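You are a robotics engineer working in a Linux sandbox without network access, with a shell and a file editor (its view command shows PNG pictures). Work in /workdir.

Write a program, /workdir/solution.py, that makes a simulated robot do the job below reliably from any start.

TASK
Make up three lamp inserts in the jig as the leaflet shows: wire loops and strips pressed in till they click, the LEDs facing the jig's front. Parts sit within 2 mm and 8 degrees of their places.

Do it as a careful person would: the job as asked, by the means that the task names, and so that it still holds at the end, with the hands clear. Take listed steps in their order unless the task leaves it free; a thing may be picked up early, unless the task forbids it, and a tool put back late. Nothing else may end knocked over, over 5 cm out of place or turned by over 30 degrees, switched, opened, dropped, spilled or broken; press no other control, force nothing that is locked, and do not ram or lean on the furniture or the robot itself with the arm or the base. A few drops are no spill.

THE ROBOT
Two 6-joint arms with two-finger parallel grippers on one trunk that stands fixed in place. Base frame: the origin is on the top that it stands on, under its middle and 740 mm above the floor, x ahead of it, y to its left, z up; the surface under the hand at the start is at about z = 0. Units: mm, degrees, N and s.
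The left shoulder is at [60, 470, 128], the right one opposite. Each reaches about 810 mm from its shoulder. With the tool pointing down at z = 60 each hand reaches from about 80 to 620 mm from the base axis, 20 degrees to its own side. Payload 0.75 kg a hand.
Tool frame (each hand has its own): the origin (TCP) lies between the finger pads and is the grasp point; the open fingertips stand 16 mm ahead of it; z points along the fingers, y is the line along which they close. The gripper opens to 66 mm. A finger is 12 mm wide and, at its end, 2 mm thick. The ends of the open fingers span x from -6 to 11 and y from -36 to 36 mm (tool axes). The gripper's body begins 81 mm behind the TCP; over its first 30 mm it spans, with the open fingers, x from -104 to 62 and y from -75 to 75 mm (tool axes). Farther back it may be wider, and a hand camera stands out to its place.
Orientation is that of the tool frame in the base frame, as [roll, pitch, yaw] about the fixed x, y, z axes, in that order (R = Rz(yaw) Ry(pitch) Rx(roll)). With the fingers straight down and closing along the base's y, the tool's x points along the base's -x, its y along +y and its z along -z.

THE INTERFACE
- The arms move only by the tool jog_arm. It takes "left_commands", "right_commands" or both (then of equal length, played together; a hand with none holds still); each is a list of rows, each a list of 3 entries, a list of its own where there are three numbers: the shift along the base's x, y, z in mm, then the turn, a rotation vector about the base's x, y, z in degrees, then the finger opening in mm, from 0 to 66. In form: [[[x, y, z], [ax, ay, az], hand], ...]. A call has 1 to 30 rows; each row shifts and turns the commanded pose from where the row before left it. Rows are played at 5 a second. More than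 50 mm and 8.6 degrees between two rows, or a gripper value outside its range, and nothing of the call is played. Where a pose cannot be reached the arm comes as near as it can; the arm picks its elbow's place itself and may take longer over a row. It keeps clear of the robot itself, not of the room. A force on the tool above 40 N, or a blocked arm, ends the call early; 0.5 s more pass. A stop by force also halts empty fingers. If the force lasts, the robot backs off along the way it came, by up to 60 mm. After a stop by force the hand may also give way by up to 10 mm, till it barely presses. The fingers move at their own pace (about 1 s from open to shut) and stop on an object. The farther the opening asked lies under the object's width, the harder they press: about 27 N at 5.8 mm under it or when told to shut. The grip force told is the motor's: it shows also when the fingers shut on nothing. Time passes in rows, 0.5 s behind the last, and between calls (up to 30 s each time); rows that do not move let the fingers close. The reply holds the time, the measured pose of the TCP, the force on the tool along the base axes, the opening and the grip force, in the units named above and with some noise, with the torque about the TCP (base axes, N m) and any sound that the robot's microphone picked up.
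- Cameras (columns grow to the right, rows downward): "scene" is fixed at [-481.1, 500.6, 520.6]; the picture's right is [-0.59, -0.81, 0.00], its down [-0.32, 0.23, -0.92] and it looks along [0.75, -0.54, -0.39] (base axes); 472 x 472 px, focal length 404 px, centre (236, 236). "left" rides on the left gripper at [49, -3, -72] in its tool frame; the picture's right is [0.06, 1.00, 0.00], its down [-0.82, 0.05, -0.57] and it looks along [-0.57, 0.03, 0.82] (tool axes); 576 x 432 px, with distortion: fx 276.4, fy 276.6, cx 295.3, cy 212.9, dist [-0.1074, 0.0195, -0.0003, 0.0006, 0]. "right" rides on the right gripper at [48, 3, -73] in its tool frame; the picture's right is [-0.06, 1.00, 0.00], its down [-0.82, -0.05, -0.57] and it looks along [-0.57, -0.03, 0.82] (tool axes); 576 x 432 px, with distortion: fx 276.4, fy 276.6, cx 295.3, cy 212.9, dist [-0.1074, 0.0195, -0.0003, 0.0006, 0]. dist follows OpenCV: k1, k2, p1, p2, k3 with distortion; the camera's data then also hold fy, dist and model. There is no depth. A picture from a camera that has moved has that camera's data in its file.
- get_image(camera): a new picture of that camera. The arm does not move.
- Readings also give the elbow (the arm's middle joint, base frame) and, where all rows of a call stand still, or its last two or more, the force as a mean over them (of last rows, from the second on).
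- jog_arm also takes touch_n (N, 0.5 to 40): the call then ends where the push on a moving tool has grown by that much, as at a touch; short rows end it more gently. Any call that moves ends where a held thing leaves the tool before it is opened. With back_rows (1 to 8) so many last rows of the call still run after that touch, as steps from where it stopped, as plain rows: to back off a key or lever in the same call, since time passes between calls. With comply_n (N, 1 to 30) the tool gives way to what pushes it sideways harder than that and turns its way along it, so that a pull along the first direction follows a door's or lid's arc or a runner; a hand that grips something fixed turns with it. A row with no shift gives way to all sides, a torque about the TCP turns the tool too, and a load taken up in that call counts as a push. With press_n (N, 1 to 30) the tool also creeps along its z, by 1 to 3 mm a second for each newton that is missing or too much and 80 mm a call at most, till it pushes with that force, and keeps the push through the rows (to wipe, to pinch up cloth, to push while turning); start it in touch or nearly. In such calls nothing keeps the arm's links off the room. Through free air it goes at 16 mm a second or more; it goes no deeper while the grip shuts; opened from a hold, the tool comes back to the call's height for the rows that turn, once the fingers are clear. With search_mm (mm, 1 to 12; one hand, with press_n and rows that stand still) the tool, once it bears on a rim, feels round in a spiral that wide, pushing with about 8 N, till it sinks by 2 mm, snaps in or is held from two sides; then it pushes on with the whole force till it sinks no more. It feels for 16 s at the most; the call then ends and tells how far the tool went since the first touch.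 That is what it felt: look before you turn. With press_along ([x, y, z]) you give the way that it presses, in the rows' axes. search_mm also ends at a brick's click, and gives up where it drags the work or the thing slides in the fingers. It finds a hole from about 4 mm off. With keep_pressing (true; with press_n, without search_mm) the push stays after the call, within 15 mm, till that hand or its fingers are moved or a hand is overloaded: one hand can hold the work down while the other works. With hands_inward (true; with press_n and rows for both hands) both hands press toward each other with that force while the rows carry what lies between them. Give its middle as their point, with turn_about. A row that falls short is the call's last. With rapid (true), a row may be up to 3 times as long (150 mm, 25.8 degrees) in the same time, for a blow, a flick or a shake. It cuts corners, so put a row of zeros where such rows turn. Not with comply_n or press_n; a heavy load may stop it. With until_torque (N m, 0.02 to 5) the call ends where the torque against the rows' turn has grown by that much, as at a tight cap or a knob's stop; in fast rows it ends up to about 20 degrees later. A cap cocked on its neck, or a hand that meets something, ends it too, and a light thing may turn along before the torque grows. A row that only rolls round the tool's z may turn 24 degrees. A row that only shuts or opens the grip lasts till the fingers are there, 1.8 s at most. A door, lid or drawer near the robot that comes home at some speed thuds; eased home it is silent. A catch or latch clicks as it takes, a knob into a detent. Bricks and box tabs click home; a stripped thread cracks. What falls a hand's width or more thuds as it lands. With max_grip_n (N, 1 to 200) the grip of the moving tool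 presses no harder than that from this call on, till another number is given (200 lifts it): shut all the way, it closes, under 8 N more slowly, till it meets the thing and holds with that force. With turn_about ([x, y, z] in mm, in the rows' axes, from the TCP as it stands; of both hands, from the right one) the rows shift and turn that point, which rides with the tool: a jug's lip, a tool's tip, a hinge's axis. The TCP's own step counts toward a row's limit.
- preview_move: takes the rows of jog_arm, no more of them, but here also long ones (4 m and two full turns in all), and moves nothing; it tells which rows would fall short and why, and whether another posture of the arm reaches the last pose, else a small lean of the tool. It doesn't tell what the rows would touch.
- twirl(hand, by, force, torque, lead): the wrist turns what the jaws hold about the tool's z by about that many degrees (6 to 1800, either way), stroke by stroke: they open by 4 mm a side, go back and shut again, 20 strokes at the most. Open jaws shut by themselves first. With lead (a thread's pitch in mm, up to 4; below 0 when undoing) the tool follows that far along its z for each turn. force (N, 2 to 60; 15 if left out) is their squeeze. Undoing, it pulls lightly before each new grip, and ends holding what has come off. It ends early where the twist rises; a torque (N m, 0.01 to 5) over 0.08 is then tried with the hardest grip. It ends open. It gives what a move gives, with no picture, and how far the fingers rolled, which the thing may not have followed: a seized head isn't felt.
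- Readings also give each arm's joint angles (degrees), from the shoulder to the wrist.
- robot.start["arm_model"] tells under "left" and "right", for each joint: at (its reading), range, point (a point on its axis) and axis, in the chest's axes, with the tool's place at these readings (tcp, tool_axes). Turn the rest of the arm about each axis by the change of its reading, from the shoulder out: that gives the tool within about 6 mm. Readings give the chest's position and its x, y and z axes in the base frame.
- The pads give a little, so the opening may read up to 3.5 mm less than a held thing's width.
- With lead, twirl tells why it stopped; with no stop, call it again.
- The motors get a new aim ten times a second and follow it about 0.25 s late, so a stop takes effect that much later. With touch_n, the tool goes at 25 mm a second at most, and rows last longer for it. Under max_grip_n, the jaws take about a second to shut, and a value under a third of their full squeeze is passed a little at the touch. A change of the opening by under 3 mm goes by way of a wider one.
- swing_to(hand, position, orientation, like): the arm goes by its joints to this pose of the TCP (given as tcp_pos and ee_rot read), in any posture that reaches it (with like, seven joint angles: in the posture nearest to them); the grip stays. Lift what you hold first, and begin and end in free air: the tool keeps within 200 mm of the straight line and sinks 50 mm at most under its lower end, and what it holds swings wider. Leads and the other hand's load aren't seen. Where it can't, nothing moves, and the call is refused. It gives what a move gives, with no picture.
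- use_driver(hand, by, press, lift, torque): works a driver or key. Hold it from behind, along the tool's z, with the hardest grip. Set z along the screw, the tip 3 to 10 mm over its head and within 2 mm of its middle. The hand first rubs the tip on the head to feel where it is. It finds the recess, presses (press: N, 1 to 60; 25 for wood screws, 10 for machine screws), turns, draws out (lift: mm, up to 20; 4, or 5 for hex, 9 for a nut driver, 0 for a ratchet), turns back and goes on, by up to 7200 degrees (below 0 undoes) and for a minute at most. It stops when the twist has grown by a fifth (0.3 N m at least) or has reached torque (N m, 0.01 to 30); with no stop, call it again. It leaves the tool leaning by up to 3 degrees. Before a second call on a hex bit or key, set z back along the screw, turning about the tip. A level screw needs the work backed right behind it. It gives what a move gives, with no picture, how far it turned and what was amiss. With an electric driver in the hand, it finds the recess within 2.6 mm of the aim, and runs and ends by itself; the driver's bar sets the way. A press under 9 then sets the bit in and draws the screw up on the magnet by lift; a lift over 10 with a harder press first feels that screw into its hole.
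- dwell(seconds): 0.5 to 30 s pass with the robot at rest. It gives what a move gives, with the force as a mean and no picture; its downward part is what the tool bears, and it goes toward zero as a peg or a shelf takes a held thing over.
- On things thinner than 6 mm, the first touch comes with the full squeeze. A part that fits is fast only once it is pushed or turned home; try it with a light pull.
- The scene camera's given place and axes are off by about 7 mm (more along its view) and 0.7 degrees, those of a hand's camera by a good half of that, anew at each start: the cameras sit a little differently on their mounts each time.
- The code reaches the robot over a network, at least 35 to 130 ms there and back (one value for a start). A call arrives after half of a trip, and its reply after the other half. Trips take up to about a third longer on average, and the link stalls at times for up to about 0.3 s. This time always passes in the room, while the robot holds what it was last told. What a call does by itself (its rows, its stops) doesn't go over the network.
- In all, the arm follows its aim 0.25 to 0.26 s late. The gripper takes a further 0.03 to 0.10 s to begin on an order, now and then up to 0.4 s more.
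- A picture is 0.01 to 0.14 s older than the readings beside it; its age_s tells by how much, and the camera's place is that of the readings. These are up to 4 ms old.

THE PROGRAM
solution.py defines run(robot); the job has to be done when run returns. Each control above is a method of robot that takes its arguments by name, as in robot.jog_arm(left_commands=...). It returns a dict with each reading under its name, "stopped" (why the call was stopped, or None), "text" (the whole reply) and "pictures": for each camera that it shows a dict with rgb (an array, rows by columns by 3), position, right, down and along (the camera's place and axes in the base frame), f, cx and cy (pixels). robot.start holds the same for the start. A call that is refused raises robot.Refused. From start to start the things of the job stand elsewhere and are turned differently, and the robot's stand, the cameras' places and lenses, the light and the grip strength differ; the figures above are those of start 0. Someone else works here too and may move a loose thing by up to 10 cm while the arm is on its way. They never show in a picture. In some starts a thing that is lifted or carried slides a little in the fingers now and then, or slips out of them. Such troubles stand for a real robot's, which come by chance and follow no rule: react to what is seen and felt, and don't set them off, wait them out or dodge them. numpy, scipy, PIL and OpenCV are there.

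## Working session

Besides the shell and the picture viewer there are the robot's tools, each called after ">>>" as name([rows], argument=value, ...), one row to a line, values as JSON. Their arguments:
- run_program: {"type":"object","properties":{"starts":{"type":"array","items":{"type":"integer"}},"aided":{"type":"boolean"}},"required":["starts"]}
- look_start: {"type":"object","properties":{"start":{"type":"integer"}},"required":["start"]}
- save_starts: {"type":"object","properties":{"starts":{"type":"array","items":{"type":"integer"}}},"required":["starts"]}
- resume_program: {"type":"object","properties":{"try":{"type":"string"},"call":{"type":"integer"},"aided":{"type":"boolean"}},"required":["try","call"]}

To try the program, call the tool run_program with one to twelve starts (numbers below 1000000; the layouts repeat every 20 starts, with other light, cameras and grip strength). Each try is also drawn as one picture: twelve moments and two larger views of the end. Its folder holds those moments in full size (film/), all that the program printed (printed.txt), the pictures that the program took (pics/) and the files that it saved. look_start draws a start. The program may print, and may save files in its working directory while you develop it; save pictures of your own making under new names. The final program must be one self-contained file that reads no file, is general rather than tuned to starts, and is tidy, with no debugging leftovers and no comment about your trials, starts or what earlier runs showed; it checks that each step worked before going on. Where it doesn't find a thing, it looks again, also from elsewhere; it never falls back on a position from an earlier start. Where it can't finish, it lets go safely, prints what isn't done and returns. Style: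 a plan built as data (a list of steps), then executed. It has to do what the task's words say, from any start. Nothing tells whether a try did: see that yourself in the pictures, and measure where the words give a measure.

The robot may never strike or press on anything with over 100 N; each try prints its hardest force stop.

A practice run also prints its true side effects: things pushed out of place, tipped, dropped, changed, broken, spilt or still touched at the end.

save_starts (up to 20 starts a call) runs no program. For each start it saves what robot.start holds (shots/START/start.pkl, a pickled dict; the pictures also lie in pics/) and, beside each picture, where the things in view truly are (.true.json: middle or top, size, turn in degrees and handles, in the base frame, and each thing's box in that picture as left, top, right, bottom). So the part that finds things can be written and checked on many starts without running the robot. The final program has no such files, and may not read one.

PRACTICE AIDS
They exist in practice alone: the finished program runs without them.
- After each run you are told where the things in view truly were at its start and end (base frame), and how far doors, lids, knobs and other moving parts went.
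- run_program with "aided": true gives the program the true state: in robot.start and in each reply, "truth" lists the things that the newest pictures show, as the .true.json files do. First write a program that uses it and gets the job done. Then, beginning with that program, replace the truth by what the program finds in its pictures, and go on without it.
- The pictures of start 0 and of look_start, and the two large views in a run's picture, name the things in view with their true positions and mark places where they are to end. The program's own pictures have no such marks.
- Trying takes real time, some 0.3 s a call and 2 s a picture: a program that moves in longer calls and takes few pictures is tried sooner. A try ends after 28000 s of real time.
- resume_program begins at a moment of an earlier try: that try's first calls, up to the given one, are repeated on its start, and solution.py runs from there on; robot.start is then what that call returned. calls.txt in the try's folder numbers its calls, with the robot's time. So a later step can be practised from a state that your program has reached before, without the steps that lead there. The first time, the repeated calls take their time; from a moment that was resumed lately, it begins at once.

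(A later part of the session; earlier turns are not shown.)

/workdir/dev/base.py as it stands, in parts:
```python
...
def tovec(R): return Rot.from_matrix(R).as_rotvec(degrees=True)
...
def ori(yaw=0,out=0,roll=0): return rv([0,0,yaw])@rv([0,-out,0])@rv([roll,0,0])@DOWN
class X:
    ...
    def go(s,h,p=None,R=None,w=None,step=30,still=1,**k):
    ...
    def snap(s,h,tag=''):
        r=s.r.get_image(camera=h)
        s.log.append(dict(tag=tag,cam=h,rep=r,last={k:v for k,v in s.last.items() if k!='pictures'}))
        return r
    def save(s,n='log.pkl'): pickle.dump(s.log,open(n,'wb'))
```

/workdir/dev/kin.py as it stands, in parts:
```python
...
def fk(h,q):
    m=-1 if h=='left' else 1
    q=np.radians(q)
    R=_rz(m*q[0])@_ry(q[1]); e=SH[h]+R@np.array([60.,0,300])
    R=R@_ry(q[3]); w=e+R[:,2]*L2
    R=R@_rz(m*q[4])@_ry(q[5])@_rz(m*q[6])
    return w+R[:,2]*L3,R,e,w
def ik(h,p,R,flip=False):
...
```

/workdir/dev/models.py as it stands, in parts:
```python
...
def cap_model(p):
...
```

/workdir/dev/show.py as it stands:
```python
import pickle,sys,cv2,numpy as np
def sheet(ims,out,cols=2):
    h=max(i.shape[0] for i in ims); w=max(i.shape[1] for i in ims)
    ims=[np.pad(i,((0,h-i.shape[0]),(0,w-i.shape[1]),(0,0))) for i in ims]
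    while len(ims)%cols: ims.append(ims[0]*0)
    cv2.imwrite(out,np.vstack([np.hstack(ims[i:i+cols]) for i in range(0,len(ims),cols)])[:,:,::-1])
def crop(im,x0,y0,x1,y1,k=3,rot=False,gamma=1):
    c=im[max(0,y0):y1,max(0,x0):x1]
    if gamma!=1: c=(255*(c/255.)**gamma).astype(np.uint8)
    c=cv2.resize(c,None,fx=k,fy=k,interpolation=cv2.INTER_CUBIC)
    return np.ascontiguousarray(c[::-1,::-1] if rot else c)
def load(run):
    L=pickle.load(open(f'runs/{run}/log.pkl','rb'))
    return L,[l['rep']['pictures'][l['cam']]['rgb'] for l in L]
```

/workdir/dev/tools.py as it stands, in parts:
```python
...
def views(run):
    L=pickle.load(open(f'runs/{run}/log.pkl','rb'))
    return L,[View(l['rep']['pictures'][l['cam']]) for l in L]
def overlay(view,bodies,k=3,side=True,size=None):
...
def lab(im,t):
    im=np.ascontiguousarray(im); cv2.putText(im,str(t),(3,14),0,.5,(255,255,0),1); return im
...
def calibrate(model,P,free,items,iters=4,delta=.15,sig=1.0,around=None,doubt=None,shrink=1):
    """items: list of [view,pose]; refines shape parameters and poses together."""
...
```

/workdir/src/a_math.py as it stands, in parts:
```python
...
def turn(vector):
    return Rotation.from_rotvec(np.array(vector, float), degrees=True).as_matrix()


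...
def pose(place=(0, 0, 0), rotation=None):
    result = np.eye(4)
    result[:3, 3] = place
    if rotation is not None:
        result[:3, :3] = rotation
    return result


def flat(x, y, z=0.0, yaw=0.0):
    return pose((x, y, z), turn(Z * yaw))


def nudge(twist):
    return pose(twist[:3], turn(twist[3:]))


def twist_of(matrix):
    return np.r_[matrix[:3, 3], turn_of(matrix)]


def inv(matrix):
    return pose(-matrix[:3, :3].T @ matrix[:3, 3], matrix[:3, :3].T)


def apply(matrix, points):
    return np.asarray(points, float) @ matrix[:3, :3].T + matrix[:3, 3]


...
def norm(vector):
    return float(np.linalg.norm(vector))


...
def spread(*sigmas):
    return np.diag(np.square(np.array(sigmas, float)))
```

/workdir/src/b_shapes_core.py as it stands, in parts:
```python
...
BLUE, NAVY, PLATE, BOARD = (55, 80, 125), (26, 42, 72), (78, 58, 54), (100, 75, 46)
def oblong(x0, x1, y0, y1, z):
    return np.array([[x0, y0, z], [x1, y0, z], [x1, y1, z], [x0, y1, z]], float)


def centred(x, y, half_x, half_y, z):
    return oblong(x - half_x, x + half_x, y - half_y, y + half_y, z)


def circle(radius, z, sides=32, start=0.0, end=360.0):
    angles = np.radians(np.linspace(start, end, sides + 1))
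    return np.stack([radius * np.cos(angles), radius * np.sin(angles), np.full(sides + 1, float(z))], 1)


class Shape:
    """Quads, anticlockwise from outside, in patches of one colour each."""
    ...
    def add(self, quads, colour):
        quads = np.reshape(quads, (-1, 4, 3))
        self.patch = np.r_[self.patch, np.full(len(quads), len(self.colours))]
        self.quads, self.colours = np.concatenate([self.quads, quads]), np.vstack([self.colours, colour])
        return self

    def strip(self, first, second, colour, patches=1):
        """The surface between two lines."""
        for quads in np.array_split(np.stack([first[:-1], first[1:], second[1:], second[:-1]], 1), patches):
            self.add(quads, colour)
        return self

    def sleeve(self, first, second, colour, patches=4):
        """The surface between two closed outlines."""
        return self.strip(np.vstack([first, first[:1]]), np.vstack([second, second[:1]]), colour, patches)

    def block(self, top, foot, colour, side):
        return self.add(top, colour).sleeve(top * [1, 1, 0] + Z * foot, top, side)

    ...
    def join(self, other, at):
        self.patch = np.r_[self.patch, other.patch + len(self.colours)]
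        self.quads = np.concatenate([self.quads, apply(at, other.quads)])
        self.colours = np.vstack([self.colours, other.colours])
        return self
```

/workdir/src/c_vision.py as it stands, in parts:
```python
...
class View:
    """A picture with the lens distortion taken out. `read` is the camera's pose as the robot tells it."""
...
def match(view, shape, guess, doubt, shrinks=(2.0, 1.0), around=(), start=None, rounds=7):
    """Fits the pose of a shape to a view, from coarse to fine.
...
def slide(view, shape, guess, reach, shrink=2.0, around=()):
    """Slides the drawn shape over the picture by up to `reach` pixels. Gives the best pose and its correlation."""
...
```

View /workdir/view/a.png

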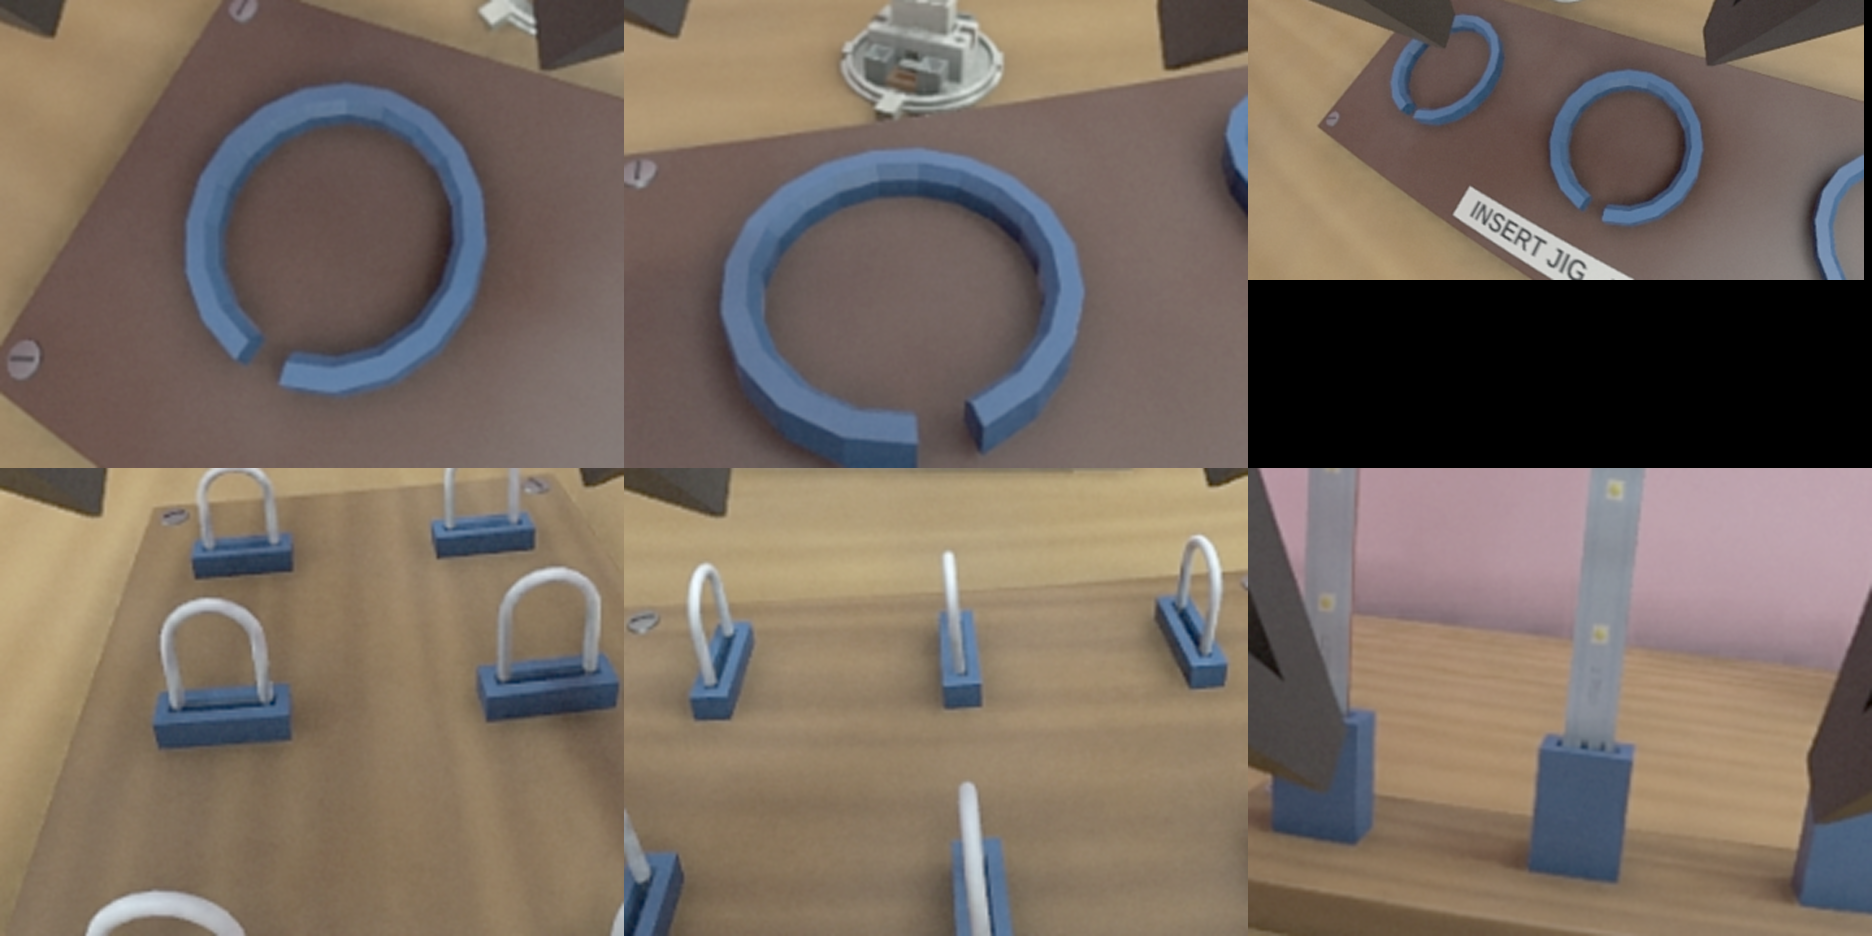

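```bash
cd /workdir; cat >> dev/models.py <<'E'
CAPP={'fl': 1.86, 'ro': 19.75, 'ri': 18.41, 'rz': 3.76, 'fz': 1.36, 'bx': 6.49, 'bx0': -6.47, 'by': 12.76, 'bz': 12.54, 'tx': 3.18, 'ty': 7.59, 'tz': 21.2, 'tw': 0.78, 'sx': 1.0, 'sy': 5.35, 'sd': 1.96, 'px': 11.9, 'px0': -11.94, 'py': 6.95, 'ph': 2.85, 'pz': 9.74, 'pw': 0.62, 'pt': 0.72, 'pd': 1.82, 'tab0': 19.8, 'tab1': 25.31, 'taby': 2.46, 'tabz': 3.8, 'cx0': 9.1, 'cx1': 14.3, 'cy': 3.97, 'cz': 4.93, 'plx': 3.5, 'ply': 10.89, 'nx': 2.29, 'ny': 9.34, 'bar': 7.81, 'R': 21}
JIGP=dict(ro=27.5,rm=24,ri=22,h=6.5,hc=4,gap=3.8,pitch=88,x0=-50,x1=40,hy=135,t=12,lx0=-46,lx1=-34,ly=42)
def ring_model(g):
    s=Shape()
    def c(r,z):
        a=circle(r,z,17,-170,170); 
        for e,n in((0,1),(-1,-2)):
            sg=np.sign(a[e,1]); a[e,1]=sg*g.gap
        return a
    l=[c(g.ro,0),c(g.ro,g.h),c(g.rm,g.h),c(g.ri,g.hc),c(g.ri,0)]
    s.strip(l[0],l[1],NAVY,4).strip(l[1],l[2],BLUE,2).strip(l[2],l[3],BLUE,6).strip(l[3],l[4],NAVY,4)
    s.add([l[0][0],l[1][0],l[2][0],l[4][0]],NAVY).add([l[4][-1],l[2][-1],l[1][-1],l[0][-1]],NAVY)
    return s
def jig_model(p):
    g=type('o',(),p); s=Shape(); r=ring_model(g)
    s.block(oblong(g.x0,g.x1,-g.hy,g.hy,0),-g.t,PLATE,(40,25,20))
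    s.add(oblong(g.lx0,g.lx1,-g.ly,g.ly,.2),(170,168,160))
    for y in(-1,0,1): s.join(r,pose((0,y*g.pitch,0)))
    return s
LRP=dict(bx=49,by=72,t=12,dx=26,dy=45,hx=10.8,hy=3.3,h=6,sx=8.4,sy=1.4)
def lrack_model(p):
    g=type('o',(),p); s=Shape()
    s.block(centred(0,0,g.bx,g.by,0),-g.t,BOARD,(60,42,22))
    for x in(-g.dx,g.dx):
        for y in(-g.dy,0,g.dy):
            top,mouth=centred(x,y,g.hx,g.hy,g.h),centred(x,y,g.sx,g.sy,g.h)
            s.sleeve(top*[1,1,0],top,NAVY).sleeve(top,mouth,BLUE,1).add(mouth,NAVY)
    return s
SRP=dict(bx=22,by=85,t=12,dy=58,hx=3.5,hy=7.6,h=24,sx=1.2,sy=5.3)
def srack_model(p):
    g=type('o',(),p); s=Shape()
    s.block(centred(0,0,g.bx,g.by,0),-g.t,BOARD,(60,42,22))
    for y in(-g.dy,0,g.dy):
        top,mouth=centred(0,y,g.hx,g.hy,g.h),centred(0,y,g.sx,g.sy,g.h)
        s.sleeve(top*[1,1,0],top,(40,60,100)).sleeve(top,mouth,BLUE,1).add(mouth,NAVY)
    return s
E
cat >> dev/tools.py <<'E'
def crude_mask(v,h):
    m=np.zeros(v.usable.shape,np.uint8)
    d=0 if h=='left' else -16
    a,b=(0,14) if h=='left' else (18,5)
    cv2.fillPoly(m,[np.array([(0,260),(255+d,182+a),(262+d,225+a),(190+d,512),(0,512)]),np.array([(656,260),(432+d,182+b),(425+d,225+b),(505+d,512),(656,512)])],1)
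    v.usable&=m==0
E
cat > /tmp/t.py <<'E'
exec(open('dev/tools.py').read())
L,V=views('005_start4')
for l,v in zip(L,V): crude_mask(v,l['cam'])
ims=[]
for mod,W,ids in((jig_model(JIGP),flat(265,150,12),(21,26,28,60)),(lrack_model(LRP),flat(265,-124,12),(46,50,52)),(srack_model(SRP),flat(367,440,12),(43,44))):
  for i in ids:
    v=V[i]; g=inv(v.read)@W
    g,s=slide(v,mod,g,50,4)
    m=match(v,mod,g,spread(8,8,8,3,3,4),(6,3,1.5)); print(i,round(s,2),round(m.score,2),twist_of(inv(W)@v.read@m.at))
    ims.append(lab(overlay(v,[(mod,m.at)],side=False,size=600),i))
sheet(ims,'view/a.png',3)
E
time python3 /tmp/t.py
```

```text
21 0.56 0.47 [ 1.54  5.68  8.4  -0.26  2.31 -3.17]
26 0.32 0.5 [ 7.86  1.62  2.93  0.04  1.75 -3.45]
28 0.28 0.33 [ 4.7   8.55  5.49  3.34  1.66 -2.19]
60 0.49 0.43 [ 1.1  -4.94  8.18 -1.55  0.77  0.63]
46 0.34 0.35 [ 0.34 -0.58  2.42 -2.02  2.01 -0.08]
50 0.33 0.31 [ 2.55  0.49  2.34 -0.24  1.35  0.81]
52 0.34 0.24 [2.28 4.11 0.4  0.95 1.13 0.8 ]
43 0.53 0.49 [-2.6   5.18  3.31  0.07 -2.03 -3.69]
44 0.36 0.35 [-3.54  6.16  6.95 -0.04 -1.84 -3.97]
real	0m4.447s
user	0m7.461s
sys	0m0.510s
```

View /workdir/view/a.png

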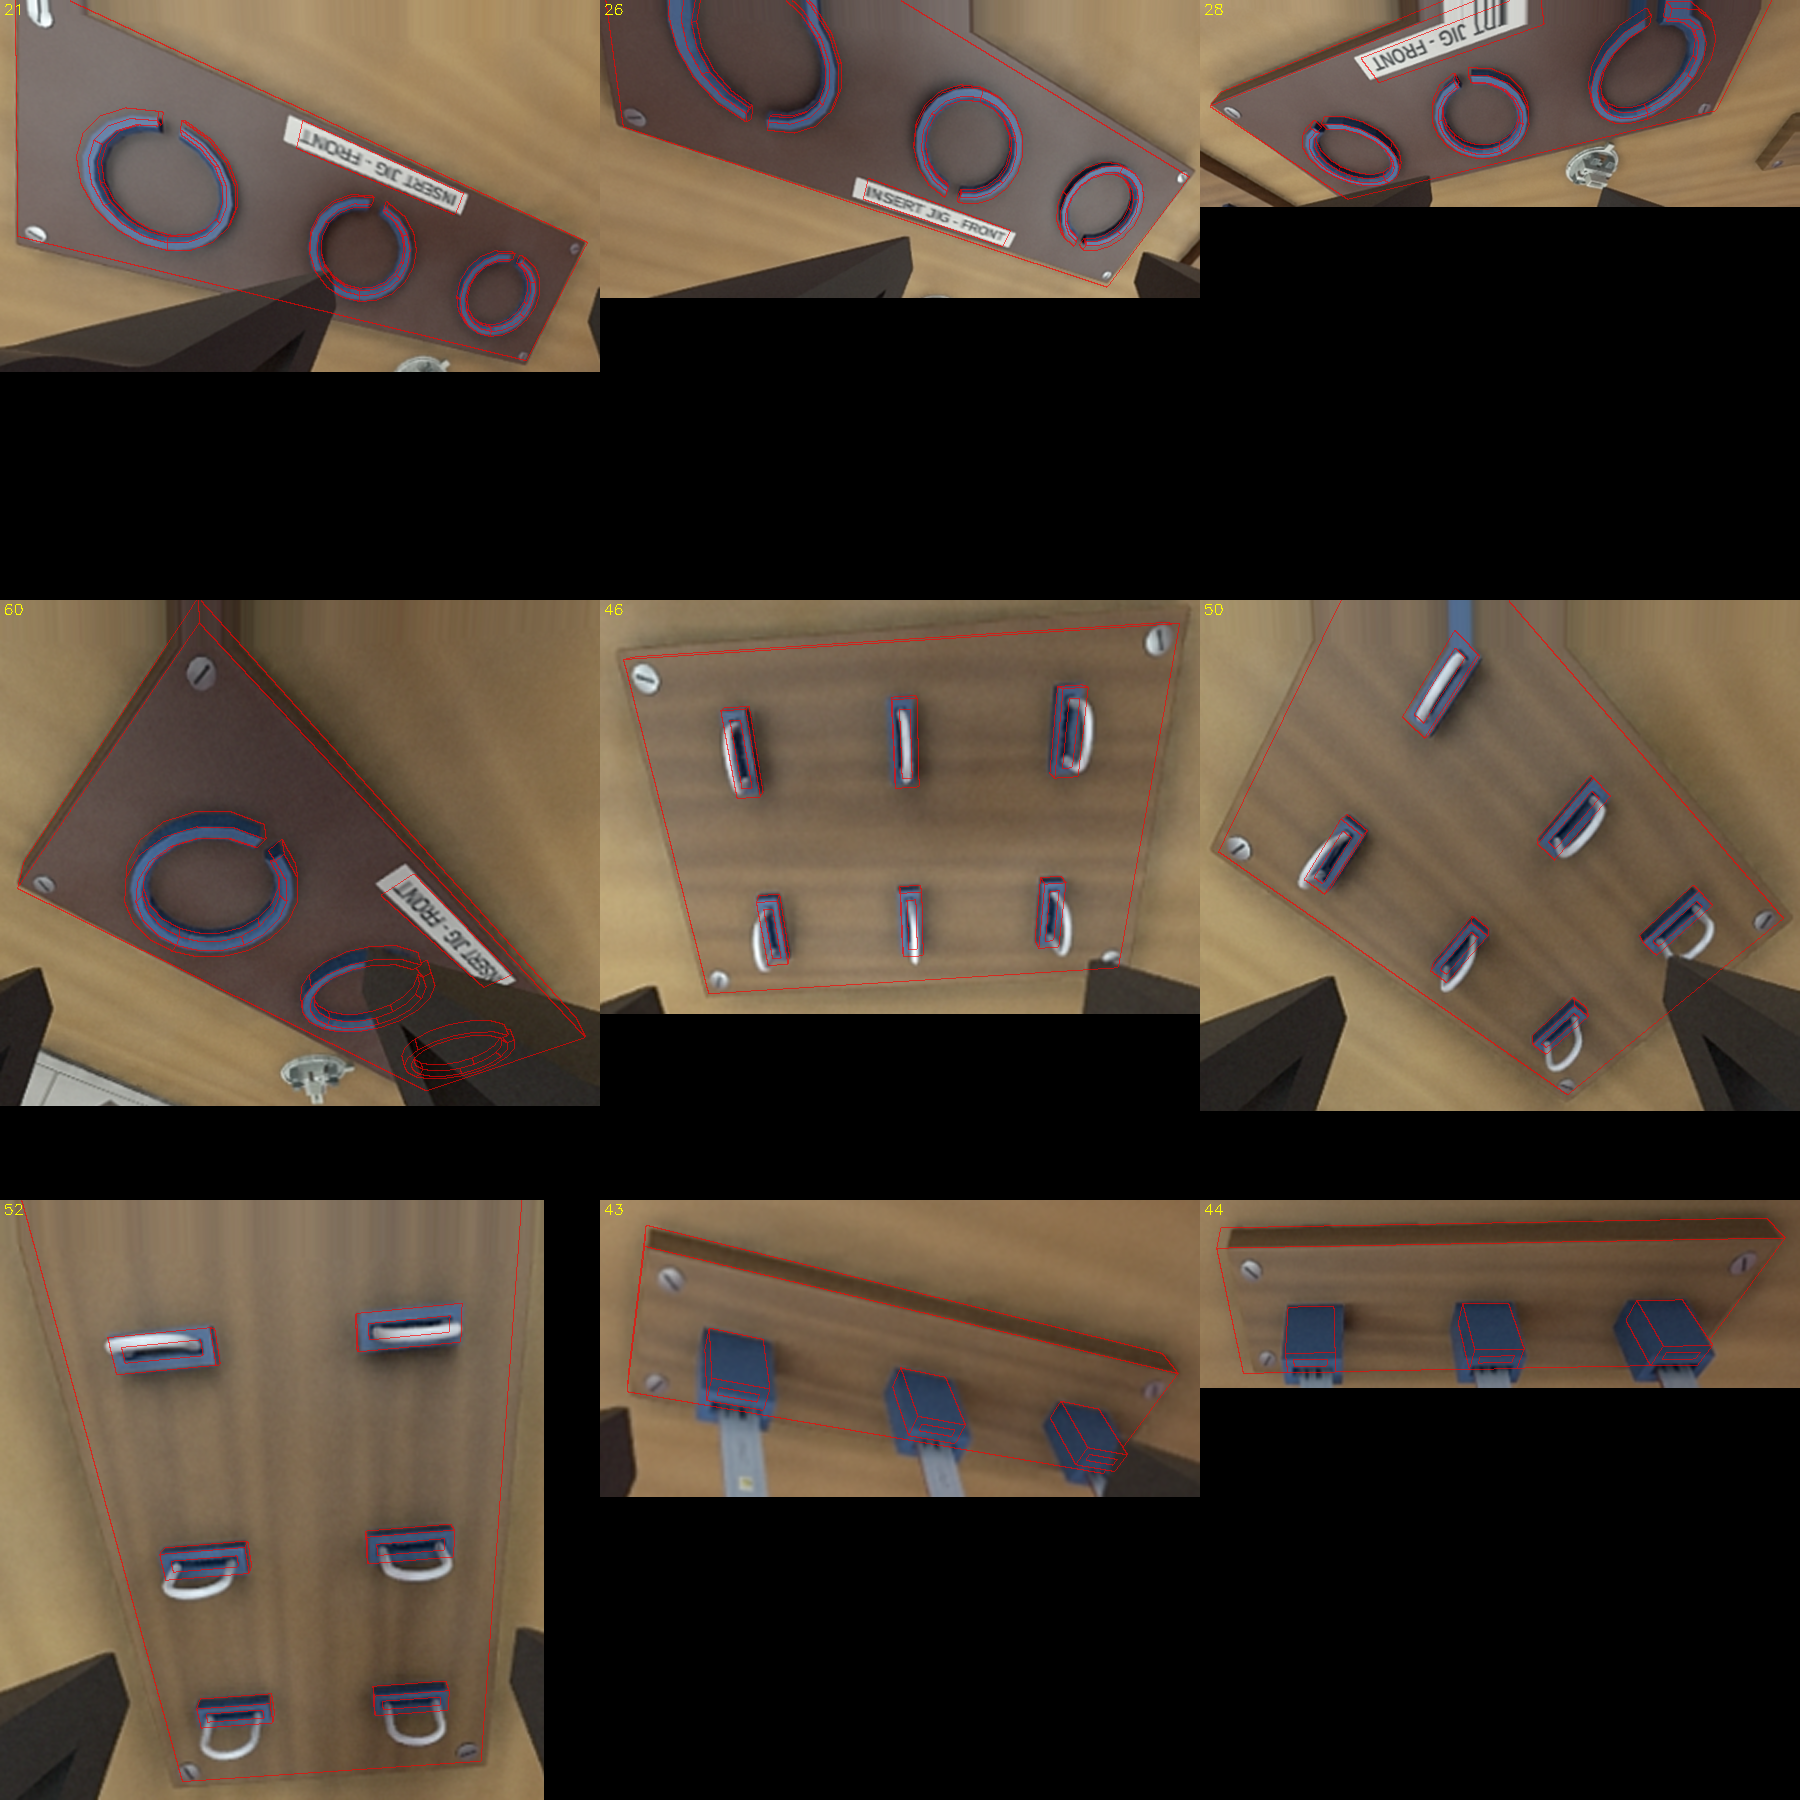

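```bash
cd /workdir; cat >> dev/models.py <<'E'
JIGP=dict(ro=27.3,rm=23.5,ri=22,h=6,hc=4,gap=3.8,pitch=90,x0=-52,x1=42,hy=138,t=12,lx0=-48,lx1=-34,ly=46)
LOOPP=dict(w=7,r=1,top=25,pin=5,pr=.5,arc=7)
def tube(path,r,sides=6):
    t=np.gradient(path,axis=0); t/=np.linalg.norm(t,axis=1,keepdims=True); n=np.cross(t,X)
    a=np.linspace(0,2*np.pi,sides+1)
    rings=path[:,None]+r*(np.cos(a)[None,:,None]*X+np.sin(a)[None,:,None]*n[:,None])
    return np.stack([rings[:-1,:-1],rings[:-1,1:],rings[1:,1:],rings[1:,:-1]],2)
def loop_model(p):
    g=type('o',(),p); s=Shape()
    a=np.linspace(0,np.pi,11); zc=g.top-g.r-g.arc
    path=np.vstack([[0,g.w,g.pin],[0,g.w,zc-1],np.stack([0*a,g.w*np.cos(a),zc+g.arc*np.sin(a)],1),[0,-g.w,zc-1],[0,-g.w,g.pin]])
    q=tube(path,g.r*1.04,8)
    for part in (q[:2],q[2:5],q[5:9],q[9:12],q[12:]): s.add(part,(185,183,180))
    for y in(g.w,-g.w): s.add(tube(np.array([[0,y,0],[0,y,g.pin]]),g.pr),(110,105,100))
    return s
LRP=dict(bx=53,by=75,t=12,dx=26,dy=45,hx=10.8,hy=3.3,h=6,sx=8.4,sy=1.4,lean=1.0,**LOOPP)
def lrack_full(p):
    s=lrack_model(p); l=loop_model(p)
    for x in(-1,1):
        for y in(-1,0,1):
            sg=-1 if (x,y)==(1,-1) else 1
            s.join(l,pose((x*p['dx'],y*p['dy'],0),turn(X*-sg*p['lean']*3)@turn(Z*-90)))
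    return s
SRP=dict(bx=22,by=84,t=12,dy=58,hx=4.2,hy=8.5,h=28,sx=1.2,sy=5.3)
E
cat > /tmp/t.py <<'E'
exec(open('dev/tools.py').read())
L,V=views('005_start4')
for l,v in zip(L,V): crude_mask(v,l['cam'])
out={}
for name,fn,P,fixed,W,ids,sh in(('jig',jig_model,JIGP,['pitch'],flat(265,150,12),list(range(20,43))+[58,59,60,61],1.5),('lr',lrack_full,LRP,['dy','pin','pr'],flat(265,-124,12),range(46,58),1.2),('sr',srack_model,SRP,['dy'],flat(367,440,12),(43,44,45),1.2)):
  mod=fn(P); items=[]; keep=[]
  for i in ids:
    v=V[i]; g=inv(v.read)@W
    g,s=slide(v,mod,g,50,4)
    m=match(v,mod,g,spread(8,8,8,3,3,4),(6,3,1.5))
    if m.score>.25: items.append([v,m.at]); keep.append(i)
    else: print('skip',i,m.score)
  P=calibrate(fn,P,[k for k in P if k not in fixed],items,5,delta=.3,sig=2,shrink=sh)
  for i,(v,at) in zip(keep,items): print(i,twist_of(inv(W)@v.read@at))
  out[name]=dict(zip(keep,[a for v,a in items]))
pickle.dump(out,open('dev/fixposes.pkl','wb'))
E
export OMP_NUM_THREADS=1 OPENBLAS_NUM_THREADS=1; time python3 /tmp/t.py
```

```text
0 0.494 [0.41 0.43 0.45 0.42 0.48 0.52 0.54 0.34 0.46 0.39 0.38 0.42 0.4  0.36 0.47 0.78 0.37 0.55 0.71 0.29 0.79 0.77 0.81 0.52 0.5  0.46 0.28]
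1 0.546 [0.47 0.51 0.49 0.46 0.53 0.56 0.58 0.36 0.5  0.44 0.42 0.47 0.45 0.41 0.55 0.81 0.41 0.61 0.78 0.35 0.86 0.83 0.85 0.62 0.61 0.52 0.31]
2 0.586 [0.54 0.59 0.52 0.55 0.57 0.64 0.64 0.38 0.5  0.46 0.44 0.49 0.47 0.48 0.64 0.82 0.41 0.63 0.81 0.39 0.87 0.84 0.85 0.69 0.69 0.6  0.33]
3 0.634 [0.64 0.69 0.6  0.66 0.64 0.72 0.71 0.42 0.51 0.49 0.46 0.53 0.5  0.59 0.74 0.82 0.41 0.67 0.82 0.44 0.87 0.84 0.85 0.75 0.74 0.66 0.38]
4 0.714 [0.76 0.76 0.72 0.76 0.74 0.79 0.77 0.55 0.6  0.63 0.58 0.67 0.61 0.74 0.8  0.82 0.44 0.74 0.82 0.6  0.87 0.84 0.85 0.8  0.79 0.74 0.51]
{'ro': 27.2, 'rm': 23.52, 'ri': 21.59, 'h': 6.51, 'hc': 4.06, 'gap': 3.83, 'pitch': 90, 'x0': -51.97, 'x1': 43.72, 'hy': 139.84, 't': 11.55, 'lx0': -48.59, 'lx1': -37.2, 'ly': 48.13}
sd {'ro': 0.01, 'rm': 0.02, 'ri': 0.02, 'h': 0.03, 'hc': 0.04, 'gap': 0.03, 'x0': 0.04, 'x1': 0.05, 'hy': 0.05, 't': 0.09, 'lx0': 0.03, 'lx1': 0.03, 'ly': 0.04}
20 [ 4.12  7.95  1.06  1.14 -0.4  -2.82]
21 [ 3.6   6.22  1.19  0.39  0.22 -2.86]
22 [ 7.34  8.95  0.88  1.52 -0.28 -2.85]
23 [ 9.76  8.37  1.15  1.95 -0.91 -2.8 ]
24 [ 6.15  6.14 -2.96  1.72 -1.   -3.06]
25 [10.42  4.88 -0.11  1.34 -0.43 -2.96]
26 [ 7.84  1.02 -0.48  0.62 -0.41 -3.12]
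27 [10.09  5.84  0.8   1.64 -1.04 -2.98]
28 [ 8.62  7.71  0.14  2.16 -0.89 -2.71]
29 [ 5.15  6.89  1.08  1.92  0.05 -2.76]
30 [ 4.26  7.6   1.22  1.07  0.07 -3.08]
31 [ 4.67  6.57  4.14  0.99  0.94 -2.56]
32 [ 3.64  7.91 -1.01  1.21 -0.51 -3.14]
33 [ 2.48  6.07  1.73  0.42 -0.1  -3.03]
34 [ 3.93  8.07  1.08  1.1  -0.63 -2.67]
35 [-0.37  8.02 -0.2   1.1   0.5  -3.12]
36 [ 5.49  7.48 -3.12  2.43 -0.98 -2.62]
37 [ 2.33  2.36 -2.85  1.14 -1.14 -3.34]
38 [ 5.67  5.52 -1.13  1.66 -0.1  -3.1 ]
39 [ 9.11  7.51  3.02  1.17  0.06 -2.95]
40 [12.79  6.52  3.85  2.39 -1.13 -2.46]
41 [12.44  3.49  0.21  1.55 -1.87 -2.45]
42 [15.29  4.94  3.02  1.68 -1.19 -2.82]
58 [ 5.78  4.44  4.22  0.51 -0.05  0.45]
59 [ 8.7   3.53  4.95  0.61 -0.27  0.05]
60 [5.12 1.31 3.28 0.08 0.7  0.45]
61 [ 3.35 -0.4   2.71  0.43  1.15  0.73]
0 0.787 [0.78 0.76 0.74 0.75 0.82 0.78 0.88 0.74 0.84 0.77 0.79 0.79]
1 0.824 [0.8  0.79 0.78 0.82 0.85 0.84 0.91 0.82 0.85 0.8  0.83 0.8 ]
2 0.83 [0.8  0.79 0.79 0.83 0.86 0.85 0.91 0.83 0.86 0.81 0.83 0.81]
3 0.831 [0.8  0.79 0.79 0.83 0.86 0.85 0.91 0.83 0.86 0.81 0.84 0.81]
4 0.831 [0.8  0.79 0.79 0.83 0.86 0.85 0.91 0.83 0.86 0.81 0.84 0.81]
{'bx': 52.02, 'by': 74.68, 't': 14.74, 'dx': 26.02, 'dy': 45, 'hx': 10.63, 'hy': 3.42, 'h': 5.28, 'sx': 8.4, 'sy': 1.1, 'lean': 1.0, 'w': 7.05, 'r': 0.91, 'top': 24.95, 'pin': 5, 'pr': 0.5, 'arc': 6.68}
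sd {'bx': 0.05, 'by': 0.05, 't': 0.88, 'dx': 0.01, 'hx': 0.02, 'hy': 0.01, 'h': 0.03, 'sx': 0.03, 'sy': 0.01, 'lean': 0.01, 'w': 0.01, 'r': 0.0, 'top': 0.03, 'arc': 0.06}
46 [ 0.29 -1.09  1.59  0.77  0.62  0.53]
47 [ 1.37 -1.67  1.79  0.88  0.38  0.48]
48 [-0.27 -2.35  1.78  0.41  1.03  0.41]
49 [-1.01 -3.24  1.59  0.26  1.12  0.26]
50 [2.54 0.95 1.42 0.64 0.36 0.37]
51 [ 2.28 -0.49  3.03  0.16  0.36  0.26]
52 [2.23 4.02 1.35 0.67 0.19 0.47]
53 [ 4.94  1.25  3.37  0.33 -0.58 -0.18]
54 [-0.21  5.73  1.49  0.91 -0.02  0.45]
55 [ 1.67  5.27  2.91  0.99 -0.49  0.1 ]
56 [-3.08  4.94  1.83  1.23  0.1   0.41]
57 [1.17 4.07 0.42 0.57 0.43 0.53]
0 0.419 [0.5  0.37 0.39]
1 0.476 [0.55 0.44 0.44]
2 0.505 [0.58 0.47 0.47]
3 0.525 [0.6  0.49 0.49]
4 0.539 [0.61 0.5  0.5 ]
{'bx': 23.54, 'by': 84.13, 't': 10.87, 'dy': 58, 'hx': 4.39, 'hy': 9.69, 'h': 28.19, 'sx': 1.61, 'sy': 6.75}
sd {'bx': 0.1, 'by': 0.26, 't': 0.17, 'hx': 0.1, 'hy': 0.07, 'h': 0.24, 'sx': 0.13, 'sy': 0.18}
43 [-1.63  5.22  3.34  0.95  0.18 -3.29]
44 [ 0.21  7.17  1.57  2.25  0.41 -2.81]
45 [ 0.12  6.94  2.34  1.78  0.21 -2.99]
real	2m12.436s
user	2m10.404s
sys	0m2.121s
```

```bash
cd /workdir; cat >> dev/models.py <<'E'
JIGP={'ro': 27.2, 'rm': 23.52, 'ri': 21.59, 'h': 6.51, 'hc': 4.06, 'gap': 3.83, 'pitch': 90, 'x0': -52, 'x1': 44, 'hy': 140, 't': 12, 'lx0': -48.6, 'lx1': -37.2, 'ly': 48.5}
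LRP={'bx': 52.02, 'by': 74.68, 't': 12, 'dx': 26.02, 'dy': 45, 'hx': 10.63, 'hy': 3.42, 'h': 5.28, 'sx': 8.4, 'sy': 1.1, 'lean': 1.0, 'w': 7.05, 'r': 0.91, 'top': 24.95, 'pin': 5, 'pr': 0.5, 'arc': 6.68}
SRP={'bx': 24, 'by': 84, 't': 12, 'dy': 58, 'hx': 4.4, 'hy': 9.5, 'h': 28.2, 'sx': 1.6, 'sy': 6.5}
E
cat > /tmp/t.py <<'E'
exec(open('dev/tools.py').read())
from scipy.spatial.transform import Rotation as Rot
for s in range(0,20,3):
    d=pickle.load(open(f'shots/{s}/start.pkl','rb'))
    for h in('left','right'):
        T=pose(d[h+'_tcp_pos'],Rot.from_euler('xyz',d[h+'_ee_rot'],degrees=True).as_matrix()); v=View(d['pictures'][h]); M=inv(T)@v.read
        print(s,h,M[:3,3],M[:3,0].round(3).tolist(),M[:3,2].round(3).tolist(),v.f,end=' | ')
    print()
L,V=views('005_start4')
for l,v in zip(L,V): crude_mask(v,l['cam'])
F=pickle.load(open('dev/fixposes.pkl','rb'))
items=[[V[i],a] for i,a in F['jig'].items()]
P=calibrate(jig_model,JIGP,[k for k in JIGP if k!='pitch'],items,4,delta=.3,sig=2,shrink=1.3)
F['jig']=dict(zip(F['jig'],[a for v,a in items]))
F['cap']=dict(enumerate(pickle.load(open('dev/capposes.pkl','rb'))))
obs=[]
for n,mod in(('jig',jig_model(P)),('lr',lrack_full(LRP)),('sr',srack_model(SRP)),('cap',cap_model(CAPP))):
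    for i,a in F[n].items():
        m=match(V[i],mod,a,spread(8,8,8,4,4,5),(1,)); obs.append(dict(i=i,n=n,h=L[i]['cam'],at=m.at,info=m.information,read=V[i].read,last=L[i]['last']))
pickle.dump(obs,open('dev/obs.pkl','wb'))
E
export OMP_NUM_THREADS=1 OPENBLAS_NUM_THREADS=1; time python3 /tmp/t.py
```

```text
0 left [ 48.23  -3.28 -73.38] [0.06, 0.998, -0.0] [-0.574, 0.035, 0.818] 276.4 | 0 right [ 47.6    1.8  -72.81] [-0.06, 0.998, -0.0] [-0.574, -0.034, 0.818] 276.4 | 
3 left [ 47.21  -2.01 -73.71] [0.06, 0.998, 0.001] [-0.574, 0.033, 0.818] 276.4 | 3 right [ 46.91   3.22 -72.79] [-0.06, 0.998, 0.001] [-0.575, -0.035, 0.818] 276.4 | 
6 left [ 47.93  -3.37 -73.89] [0.06, 0.998, -0.0] [-0.573, 0.035, 0.819] 276.4 | 6 right [ 48.68   2.45 -72.75] [-0.058, 0.998, -0.001] [-0.574, -0.033, 0.819] 276.4 | 
9 left [ 47.88  -3.3  -73.81] [0.059, 0.998, 0.002] [-0.573, 0.033, 0.819] 276.4 | 9 right [ 48.63   2.19 -72.77] [-0.06, 0.998, 0.001] [-0.572, -0.035, 0.819] 276.4 | 
12 left [ 47.7   -2.19 -73.7 ] [0.06, 0.998, -0.0] [-0.574, 0.035, 0.818] 276.4 | 12 right [ 47.36   3.88 -72.71] [-0.06, 0.998, 0.001] [-0.574, -0.035, 0.818] 276.4 | 
15 left [ 47.5   -3.64 -73.82] [0.06, 0.998, -0.001] [-0.576, 0.035, 0.817] 276.4 | 15 right [ 48.21   1.72 -72.66] [-0.059, 0.998, -0.0] [-0.575, -0.033, 0.818] 276.4 | 
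18 left [ 48.02  -2.62 -73.49] [0.06, 0.998, 0.002] [-0.572, 0.033, 0.819] 276.4 | 18 right [ 48.5    3.13 -72.46] [-0.059, 0.998, 0.001] [-0.573, -0.034, 0.819] 276.4 | 
0 0.726 [0.76 0.75 0.74 0.76 0.74 0.78 0.78 0.58 0.63 0.67 0.64 0.73 0.65 0.75 0.79 0.8  0.51 0.74 0.8  0.66 0.85 0.81 0.84 0.79 0.76 0.73 0.56]
1 0.73 [0.76 0.74 0.74 0.75 0.75 0.78 0.77 0.58 0.65 0.68 0.65 0.74 0.66 0.75 0.78 0.8  0.53 0.75 0.8  0.68 0.85 0.81 0.84 0.78 0.76 0.74 0.58]
2 0.73 [0.76 0.74 0.74 0.75 0.75 0.78 0.77 0.58 0.65 0.68 0.66 0.74 0.66 0.75 0.78 0.8  0.53 0.75 0.8  0.68 0.85 0.81 0.84 0.78 0.77 0.73 0.58]
3 0.73 [0.76 0.74 0.74 0.75 0.75 0.78 0.77 0.58 0.65 0.68 0.66 0.74 0.66 0.75 0.78 0.8  0.53 0.75 0.8  0.68 0.85 0.81 0.83 0.78 0.77 0.73 0.58]
{'ro': 27.2, 'rm': 23.53, 'ri': 21.59, 'h': 6.48, 'hc': 4.04, 'gap': 3.84, 'pitch': 90, 'x0': -51.94, 'x1': 43.66, 'hy': 139.8, 't': 11.62, 'lx0': -48.61, 'lx1': -37.39, 'ly': 48.16}
sd {'ro': 0.01, 'rm': 0.02, 'ri': 0.01, 'h': 0.02, 'hc': 0.03, 'gap': 0.03, 'x0': 0.03, 'x1': 0.04, 'hy': 0.04, 't': 0.08, 'lx0': 0.02, 'lx1': 0.02, 'ly': 0.03}
real	1m18.821s
user	1m17.170s
sys	0m1.854s
```

```bash
cd /workdir; cat > /tmp/cal.py <<'E'
exec(open('dev/tools.py').read())
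from scipy.optimize import least_squares
from scipy.spatial.transform import Rotation as Rot
obs=[o for o in pickle.load(open('dev/obs.pkl','rb')) if o['h']=='left']
SH=np.array([60.,470,128])
def chain(q,base=np.eye(4),dl=(0,0,0)):
    T=base@pose(SH)@pose(rotation=turn(-Z*q[0])); F=[T]
    T=T@pose(rotation=turn(Y*q[1])); F.append(T)
    T=T@pose((60,0,300+dl[0]),turn(Y*q[2])); F.append(T)
    T=T@pose((0,0,300+dl[1]),turn(-Z*q[3])); F.append(T)
    T=T@pose(rotation=turn(Y*q[4])); F.append(T)
    T=T@pose((0,0,199.7),turn(-Z*q[5])); F.append(T)
    return F
def grav(q):
    F=chain(q); ms=[(.8,apply(F[1],[10,0,200]),1),(.7,apply(F[3],[0,0,-130]),2),(.75,apply(F[5],[-10,0,-110]),5)]
    ax=[-F[0][:3,2],F[1][:3,1],F[2][:3,1],-F[3][:3,2],F[4][:3,1],-F[5][:3,2]]
    return np.array([sum(ax[j]@np.cross(p-F[j][:3,3],-Z*m*9.81e-3) for m,p,k in ms if k>=j) for j in range(6)])
prev=None
for o in sorted(obs,key=lambda o:o['i']):
    l=o['last']; o['q']=np.delete(l['left_joint angles'],2); T=pose(l['left_tcp_pos'],Rot.from_euler('xyz',l['left_ee_rot'],degrees=True).as_matrix())
    o['M']=inv(T)@o['read']; o['T']=T; o['s']=np.sign(o['q']-prev) if prev is not None else np.zeros(6); prev=o['q']; o['g']=grav(o['q'])
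Ms=np.array([twist_of(inv(obs[0]['M'])@o['M']) for o in obs]); print('mount scatter',Ms.mean(0),Ms.std(0)); M0=obs[0]['M']@nudge(Ms.mean(0))
for o in obs:
    r=least_squares(lambda q:twist_of(inv(chain(q)[5]@M0)@o['read'])*[1,1,1,5,5,5],o['q']); o['dq']=r.x-o['q']; o['q']=r.x
    o['L']=np.linalg.cholesky(np.linalg.inv(np.linalg.inv(o['info'])*2+spread(.1,.1,.1,.03,.03,.03))).T
print('dq',np.mean([o['dq'] for o in obs],0),np.std([o['dq'] for o in obs],0))
W0={'jig':flat(269,150,12),'cap':flat(140,122,0,-55)@pose((-2,0,0)),'sr':flat(367,440,12)}
G=dict(off=(6,3),mount=(6,5),jig=(3,3),cap=(3,1),sr=(3,.3),sag=(6,1),lash=(6,.5),base=(6,3),dl=(3,2),gain=(6,.02),ecc=(12,.5))
def fit(names):
    def un(x):
        d={k:np.zeros(n) for k,(n,s) in G.items()}; i=0
        for k in names: d[k]=x[i:i+G[k][0]]*G[k][1]; i+=G[k][0]
        return d
    def raw(x):
        d=un(x); R=[]
        for o in obs:
            qr=np.radians(o['q'])
            q=o['q']+d['off']+d['sag']*o['g']-d['lash']*o['s']+d['gain']*(o['q']-[50,0,90,0,90,0])+d['ecc'][:6]*np.sin(qr)+d['ecc'][6:]*np.cos(qr)
            C=chain(q,nudge(d['base']*[1,1,1,.2,.2,.2]),d['dl'])[5]@M0@nudge(d['mount']); w=d[o['n']]
            R.append(twist_of(inv(o['at'])@inv(C)@W0[o['n']]@flat(w[0],w[1],0,w[2]*(1 if o['n']=='cap' else .1))))
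        return np.array(R)
    def f(x): return np.r_[np.concatenate([o['L']@r for o,r in zip(obs,raw(x))]),x]
    r=least_squares(f,np.zeros(sum(G[k][0] for k in names)),loss='soft_l1',f_scale=3); R=raw(r.x); d=un(r.x)
    print(names[5:],'cost',round(r.cost),'rms',R.std(0)); print('   ',{k:d[k].round(3).tolist() for k in names}); return R
b=['off','mount','jig','cap','sr']
for e in([],['sag'],['sag','lash'],['sag','lash','base','dl'],['sag','lash','gain'],['sag','lash','ecc']): R=fit(b+e)
E
export OMP_NUM_THREADS=1 OPENBLAS_NUM_THREADS=1; time python3 /tmp/cal.py
```

```text
mount scatter [-0.17 -0.45 -0.34 -0.03 -0.01 -0.04] [0.37 0.34 0.35 0.07 0.06 0.06]
dq [-0.06 -0.14  0.19  0.08 -0.05 -0.07] [0.05 0.07 0.08 0.12 0.08 0.1 ]
[] cost 163 rms [0.21 0.18 0.25 0.16 0.52 0.11]
    {'off': [-0.19, -0.12, 0.058, 0.71, -0.694, 1.636], 'mount': [-4.194, 0.188, 0.172, 0.12, 0.58, -0.952], 'jig': [2.418, 0.203, -0.058], 'cap': [0.745, 2.851, -0.02], 'sr': [0.518, -0.28, -0.015]}
['sag'] cost 152 rms [0.2  0.17 0.24 0.17 0.51 0.1 ]
    {'off': [-0.18, -0.213, 0.071, 0.698, -0.702, 1.639], 'mount': [-4.215, 0.056, 0.362, 0.087, 0.593, -0.932], 'jig': [2.259, 0.355, -0.153], 'cap': [0.564, 2.907, -0.052], 'sr': [0.218, -0.226, -0.025], 'sag': [0.0, 0.004, 0.015, 0.257, 0.109, 0.132]}
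['sag', 'lash'] cost 149 rms [0.19 0.17 0.23 0.17 0.51 0.1 ]
    {'off': [-0.176, -0.22, 0.096, 0.699, -0.701, 1.642], 'mount': [-4.222, 0.037, 0.361, 0.084, 0.595, -0.933], 'jig': [2.202, 0.386, -0.159], 'cap': [0.482, 2.908, -0.05], 'sr': [0.172, -0.235, -0.016], 'sag': [-0.0, 0.003, 0.011, 0.254, 0.097, 0.118], 'lash': [-0.006, -0.002, 0.004, -0.001, 0.008, -0.002]}
['sag', 'lash', 'base', 'dl'] cost 133 rms [0.19 0.15 0.19 0.16 0.5  0.1 ]
    {'off': [-0.112, -0.38, 0.026, 0.677, -0.629, 1.617], 'mount': [-4.178, 0.365, 0.075, 0.139, 0.572, -0.911], 'jig': [1.743, 0.366, -0.387], 'cap': [0.337, 2.295, -0.099], 'sr': [-0.169, -0.075, -0.059], 'sag': [-0.0, 0.029, 0.035, 0.066, -0.03, 0.134], 'lash': [-0.004, -0.001, 0.007, -0.001, 0.012, 0.002], 'base': [-0.233, 0.131, 0.17, -0.457, 0.105, 0.433], 'dl': [-0.053, 0.942, 0.0]}
['sag', 'lash', 'gain'] cost 141 rms [0.18 0.16 0.21 0.17 0.51 0.11]
    {'off': [-0.161, 0.008, -0.144, 0.693, -0.714, 1.644], 'mount': [-4.222, 0.084, 0.333, 0.078, 0.598, -0.938], 'jig': [2.118, 0.319, -0.243], 'cap': [0.497, 2.735, -0.082], 'sr': [0.043, -0.186, -0.029], 'sag': [-0.0, -0.054, 0.087, 0.467, -0.012, 0.276], 'lash': [-0.004, -0.001, 0.004, 0.002, 0.006, -0.008], 'gain': [0.0, 0.006, 0.001, 0.003, -0.0, 0.0]}
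['sag', 'lash', 'ecc'] cost 136 rms [0.18 0.16 0.2  0.16 0.51 0.11]
    {'off': [-0.446, 0.233, -0.191, 0.777, -0.669, 1.632], 'mount': [-4.215, 0.121, 0.278, 0.079, 0.58, -0.921], 'jig': [2.03, 0.038, -0.79], 'cap': [0.626, 2.593, -0.122], 'sr': [0.178, -0.229, -0.007], 'sag': [0.0, -0.051, 0.074, 0.45, -0.001, 0.036], 'lash': [-0.004, 0.001, 0.005, -0.002, 0.007, -0.011], 'ecc': [0.286, 0.295, 0.042, 0.134, -0.032, 0.02, 0.161, -0.196, -0.061, -0.095, -0.022, 0.049]}
real	0m26.505s
user	0m25.884s
sys	0m0.128s
```

```bash
cd /workdir; cat > dev/e3.py <<'E'
def run(robot):
    x=X(robot); rec=[]
    x.go('left',[250,200,130],ori(-40,10)); x.go('right',[300,-50,110],ori(60,25))
    def both(qs,n=1,still=0):
        rows={}
        for h in qs:
            p,R,_,_=fk(h,qs[h]); p0,R0=x.cmd[h]
            rows[h+'_commands']=[[list((p-p0)/n),list(tovec(R@R0.T)/n),66]]*n+[[[0,0,0],[0,0,0],66]]*still; x.cmd[h]=(p,R)
        x.last=robot.jog_arm(**rows); rec.append(dict(cmd={h:np.array(qs[h]) for h in qs},rep={k:v for k,v in x.last.items() if k!='pictures'}))
    q0={h:ik(h,*x.cmd[h]) for h in x.cmd}; e=np.array([1,.7,0,-1,2,2,2.])
    for a in [2]+list(np.arange(1.8,-2.01,-.2))+list(np.arange(-1.8,2.01,.2)):
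        both({h:q0[h]+e*a for h in q0})
    both({h:q0[h] for h in q0})
    for i in range(10): both({h:q0[h] for h in q0})
    rng=np.random.default_rng(0)
    for i in range(25):
        d=rng.normal(size=7)*e*.8
        both({h:q0[h]+d for h in q0}); both({h:q0[h]+d for h in q0})
    pickle.dump(rec,open('rec.pkl','wb'))
    x.go('right',[300,-200,200],ori(0,0))
    x.go('left',[170,280,130],ori(-20,-25))
    for w in (66,50,36,24,16,8,3,0):
        x.go('left',w=w,still=3); x.snap('left','fing')
    x.go('left',w=40,still=3)
    # the right hand's fingers seen from the left hand
    x.go('left',[230,200,150],ori(-90,15),w=66)
    x.go('right',[230,0,120],ori(90,0),w=30)
    x.go('left',[230,110,105],ori(-90,40)); x.snap('left','other')
    x.go('left',[230,200,150],ori(-90,15))
    x.go('right',[230,0,120],ori(0,0),w=30)
    x.go('left',[230,110,105],ori(-90,40)); x.snap('left','other')
    x.go('left',[230,200,150],ori(-90,15))
    x.go('right',[230,0,120],ori(45,0),w=30)
    x.go('left',[230,110,105],ori(-90,40)); x.snap('left','other')
    x.go('right',w=0,still=3); x.snap('left','other')
    x.go('left',[230,280,150],ori(-90,15))
    x.go('right',[230,0,150],ori(0,0),w=66)
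    x.go('left',[230,250,200],ori(-90,50)); x.snap('left','other'); x.snap('scene')
    x.go('right',[230,0,150],ori(90,0),w=66); x.snap('left','other'); x.snap('scene')
    x.go('right',[150,-250,130],ori(20,-25))
    for w in (66,36,16,0):
        x.go('right',w=w,still=3); x.snap('right','fing')
    x.save()
E
cat dev/base.py dev/kin.py dev/e3.py > solution.py
```

```text
(no output)
```

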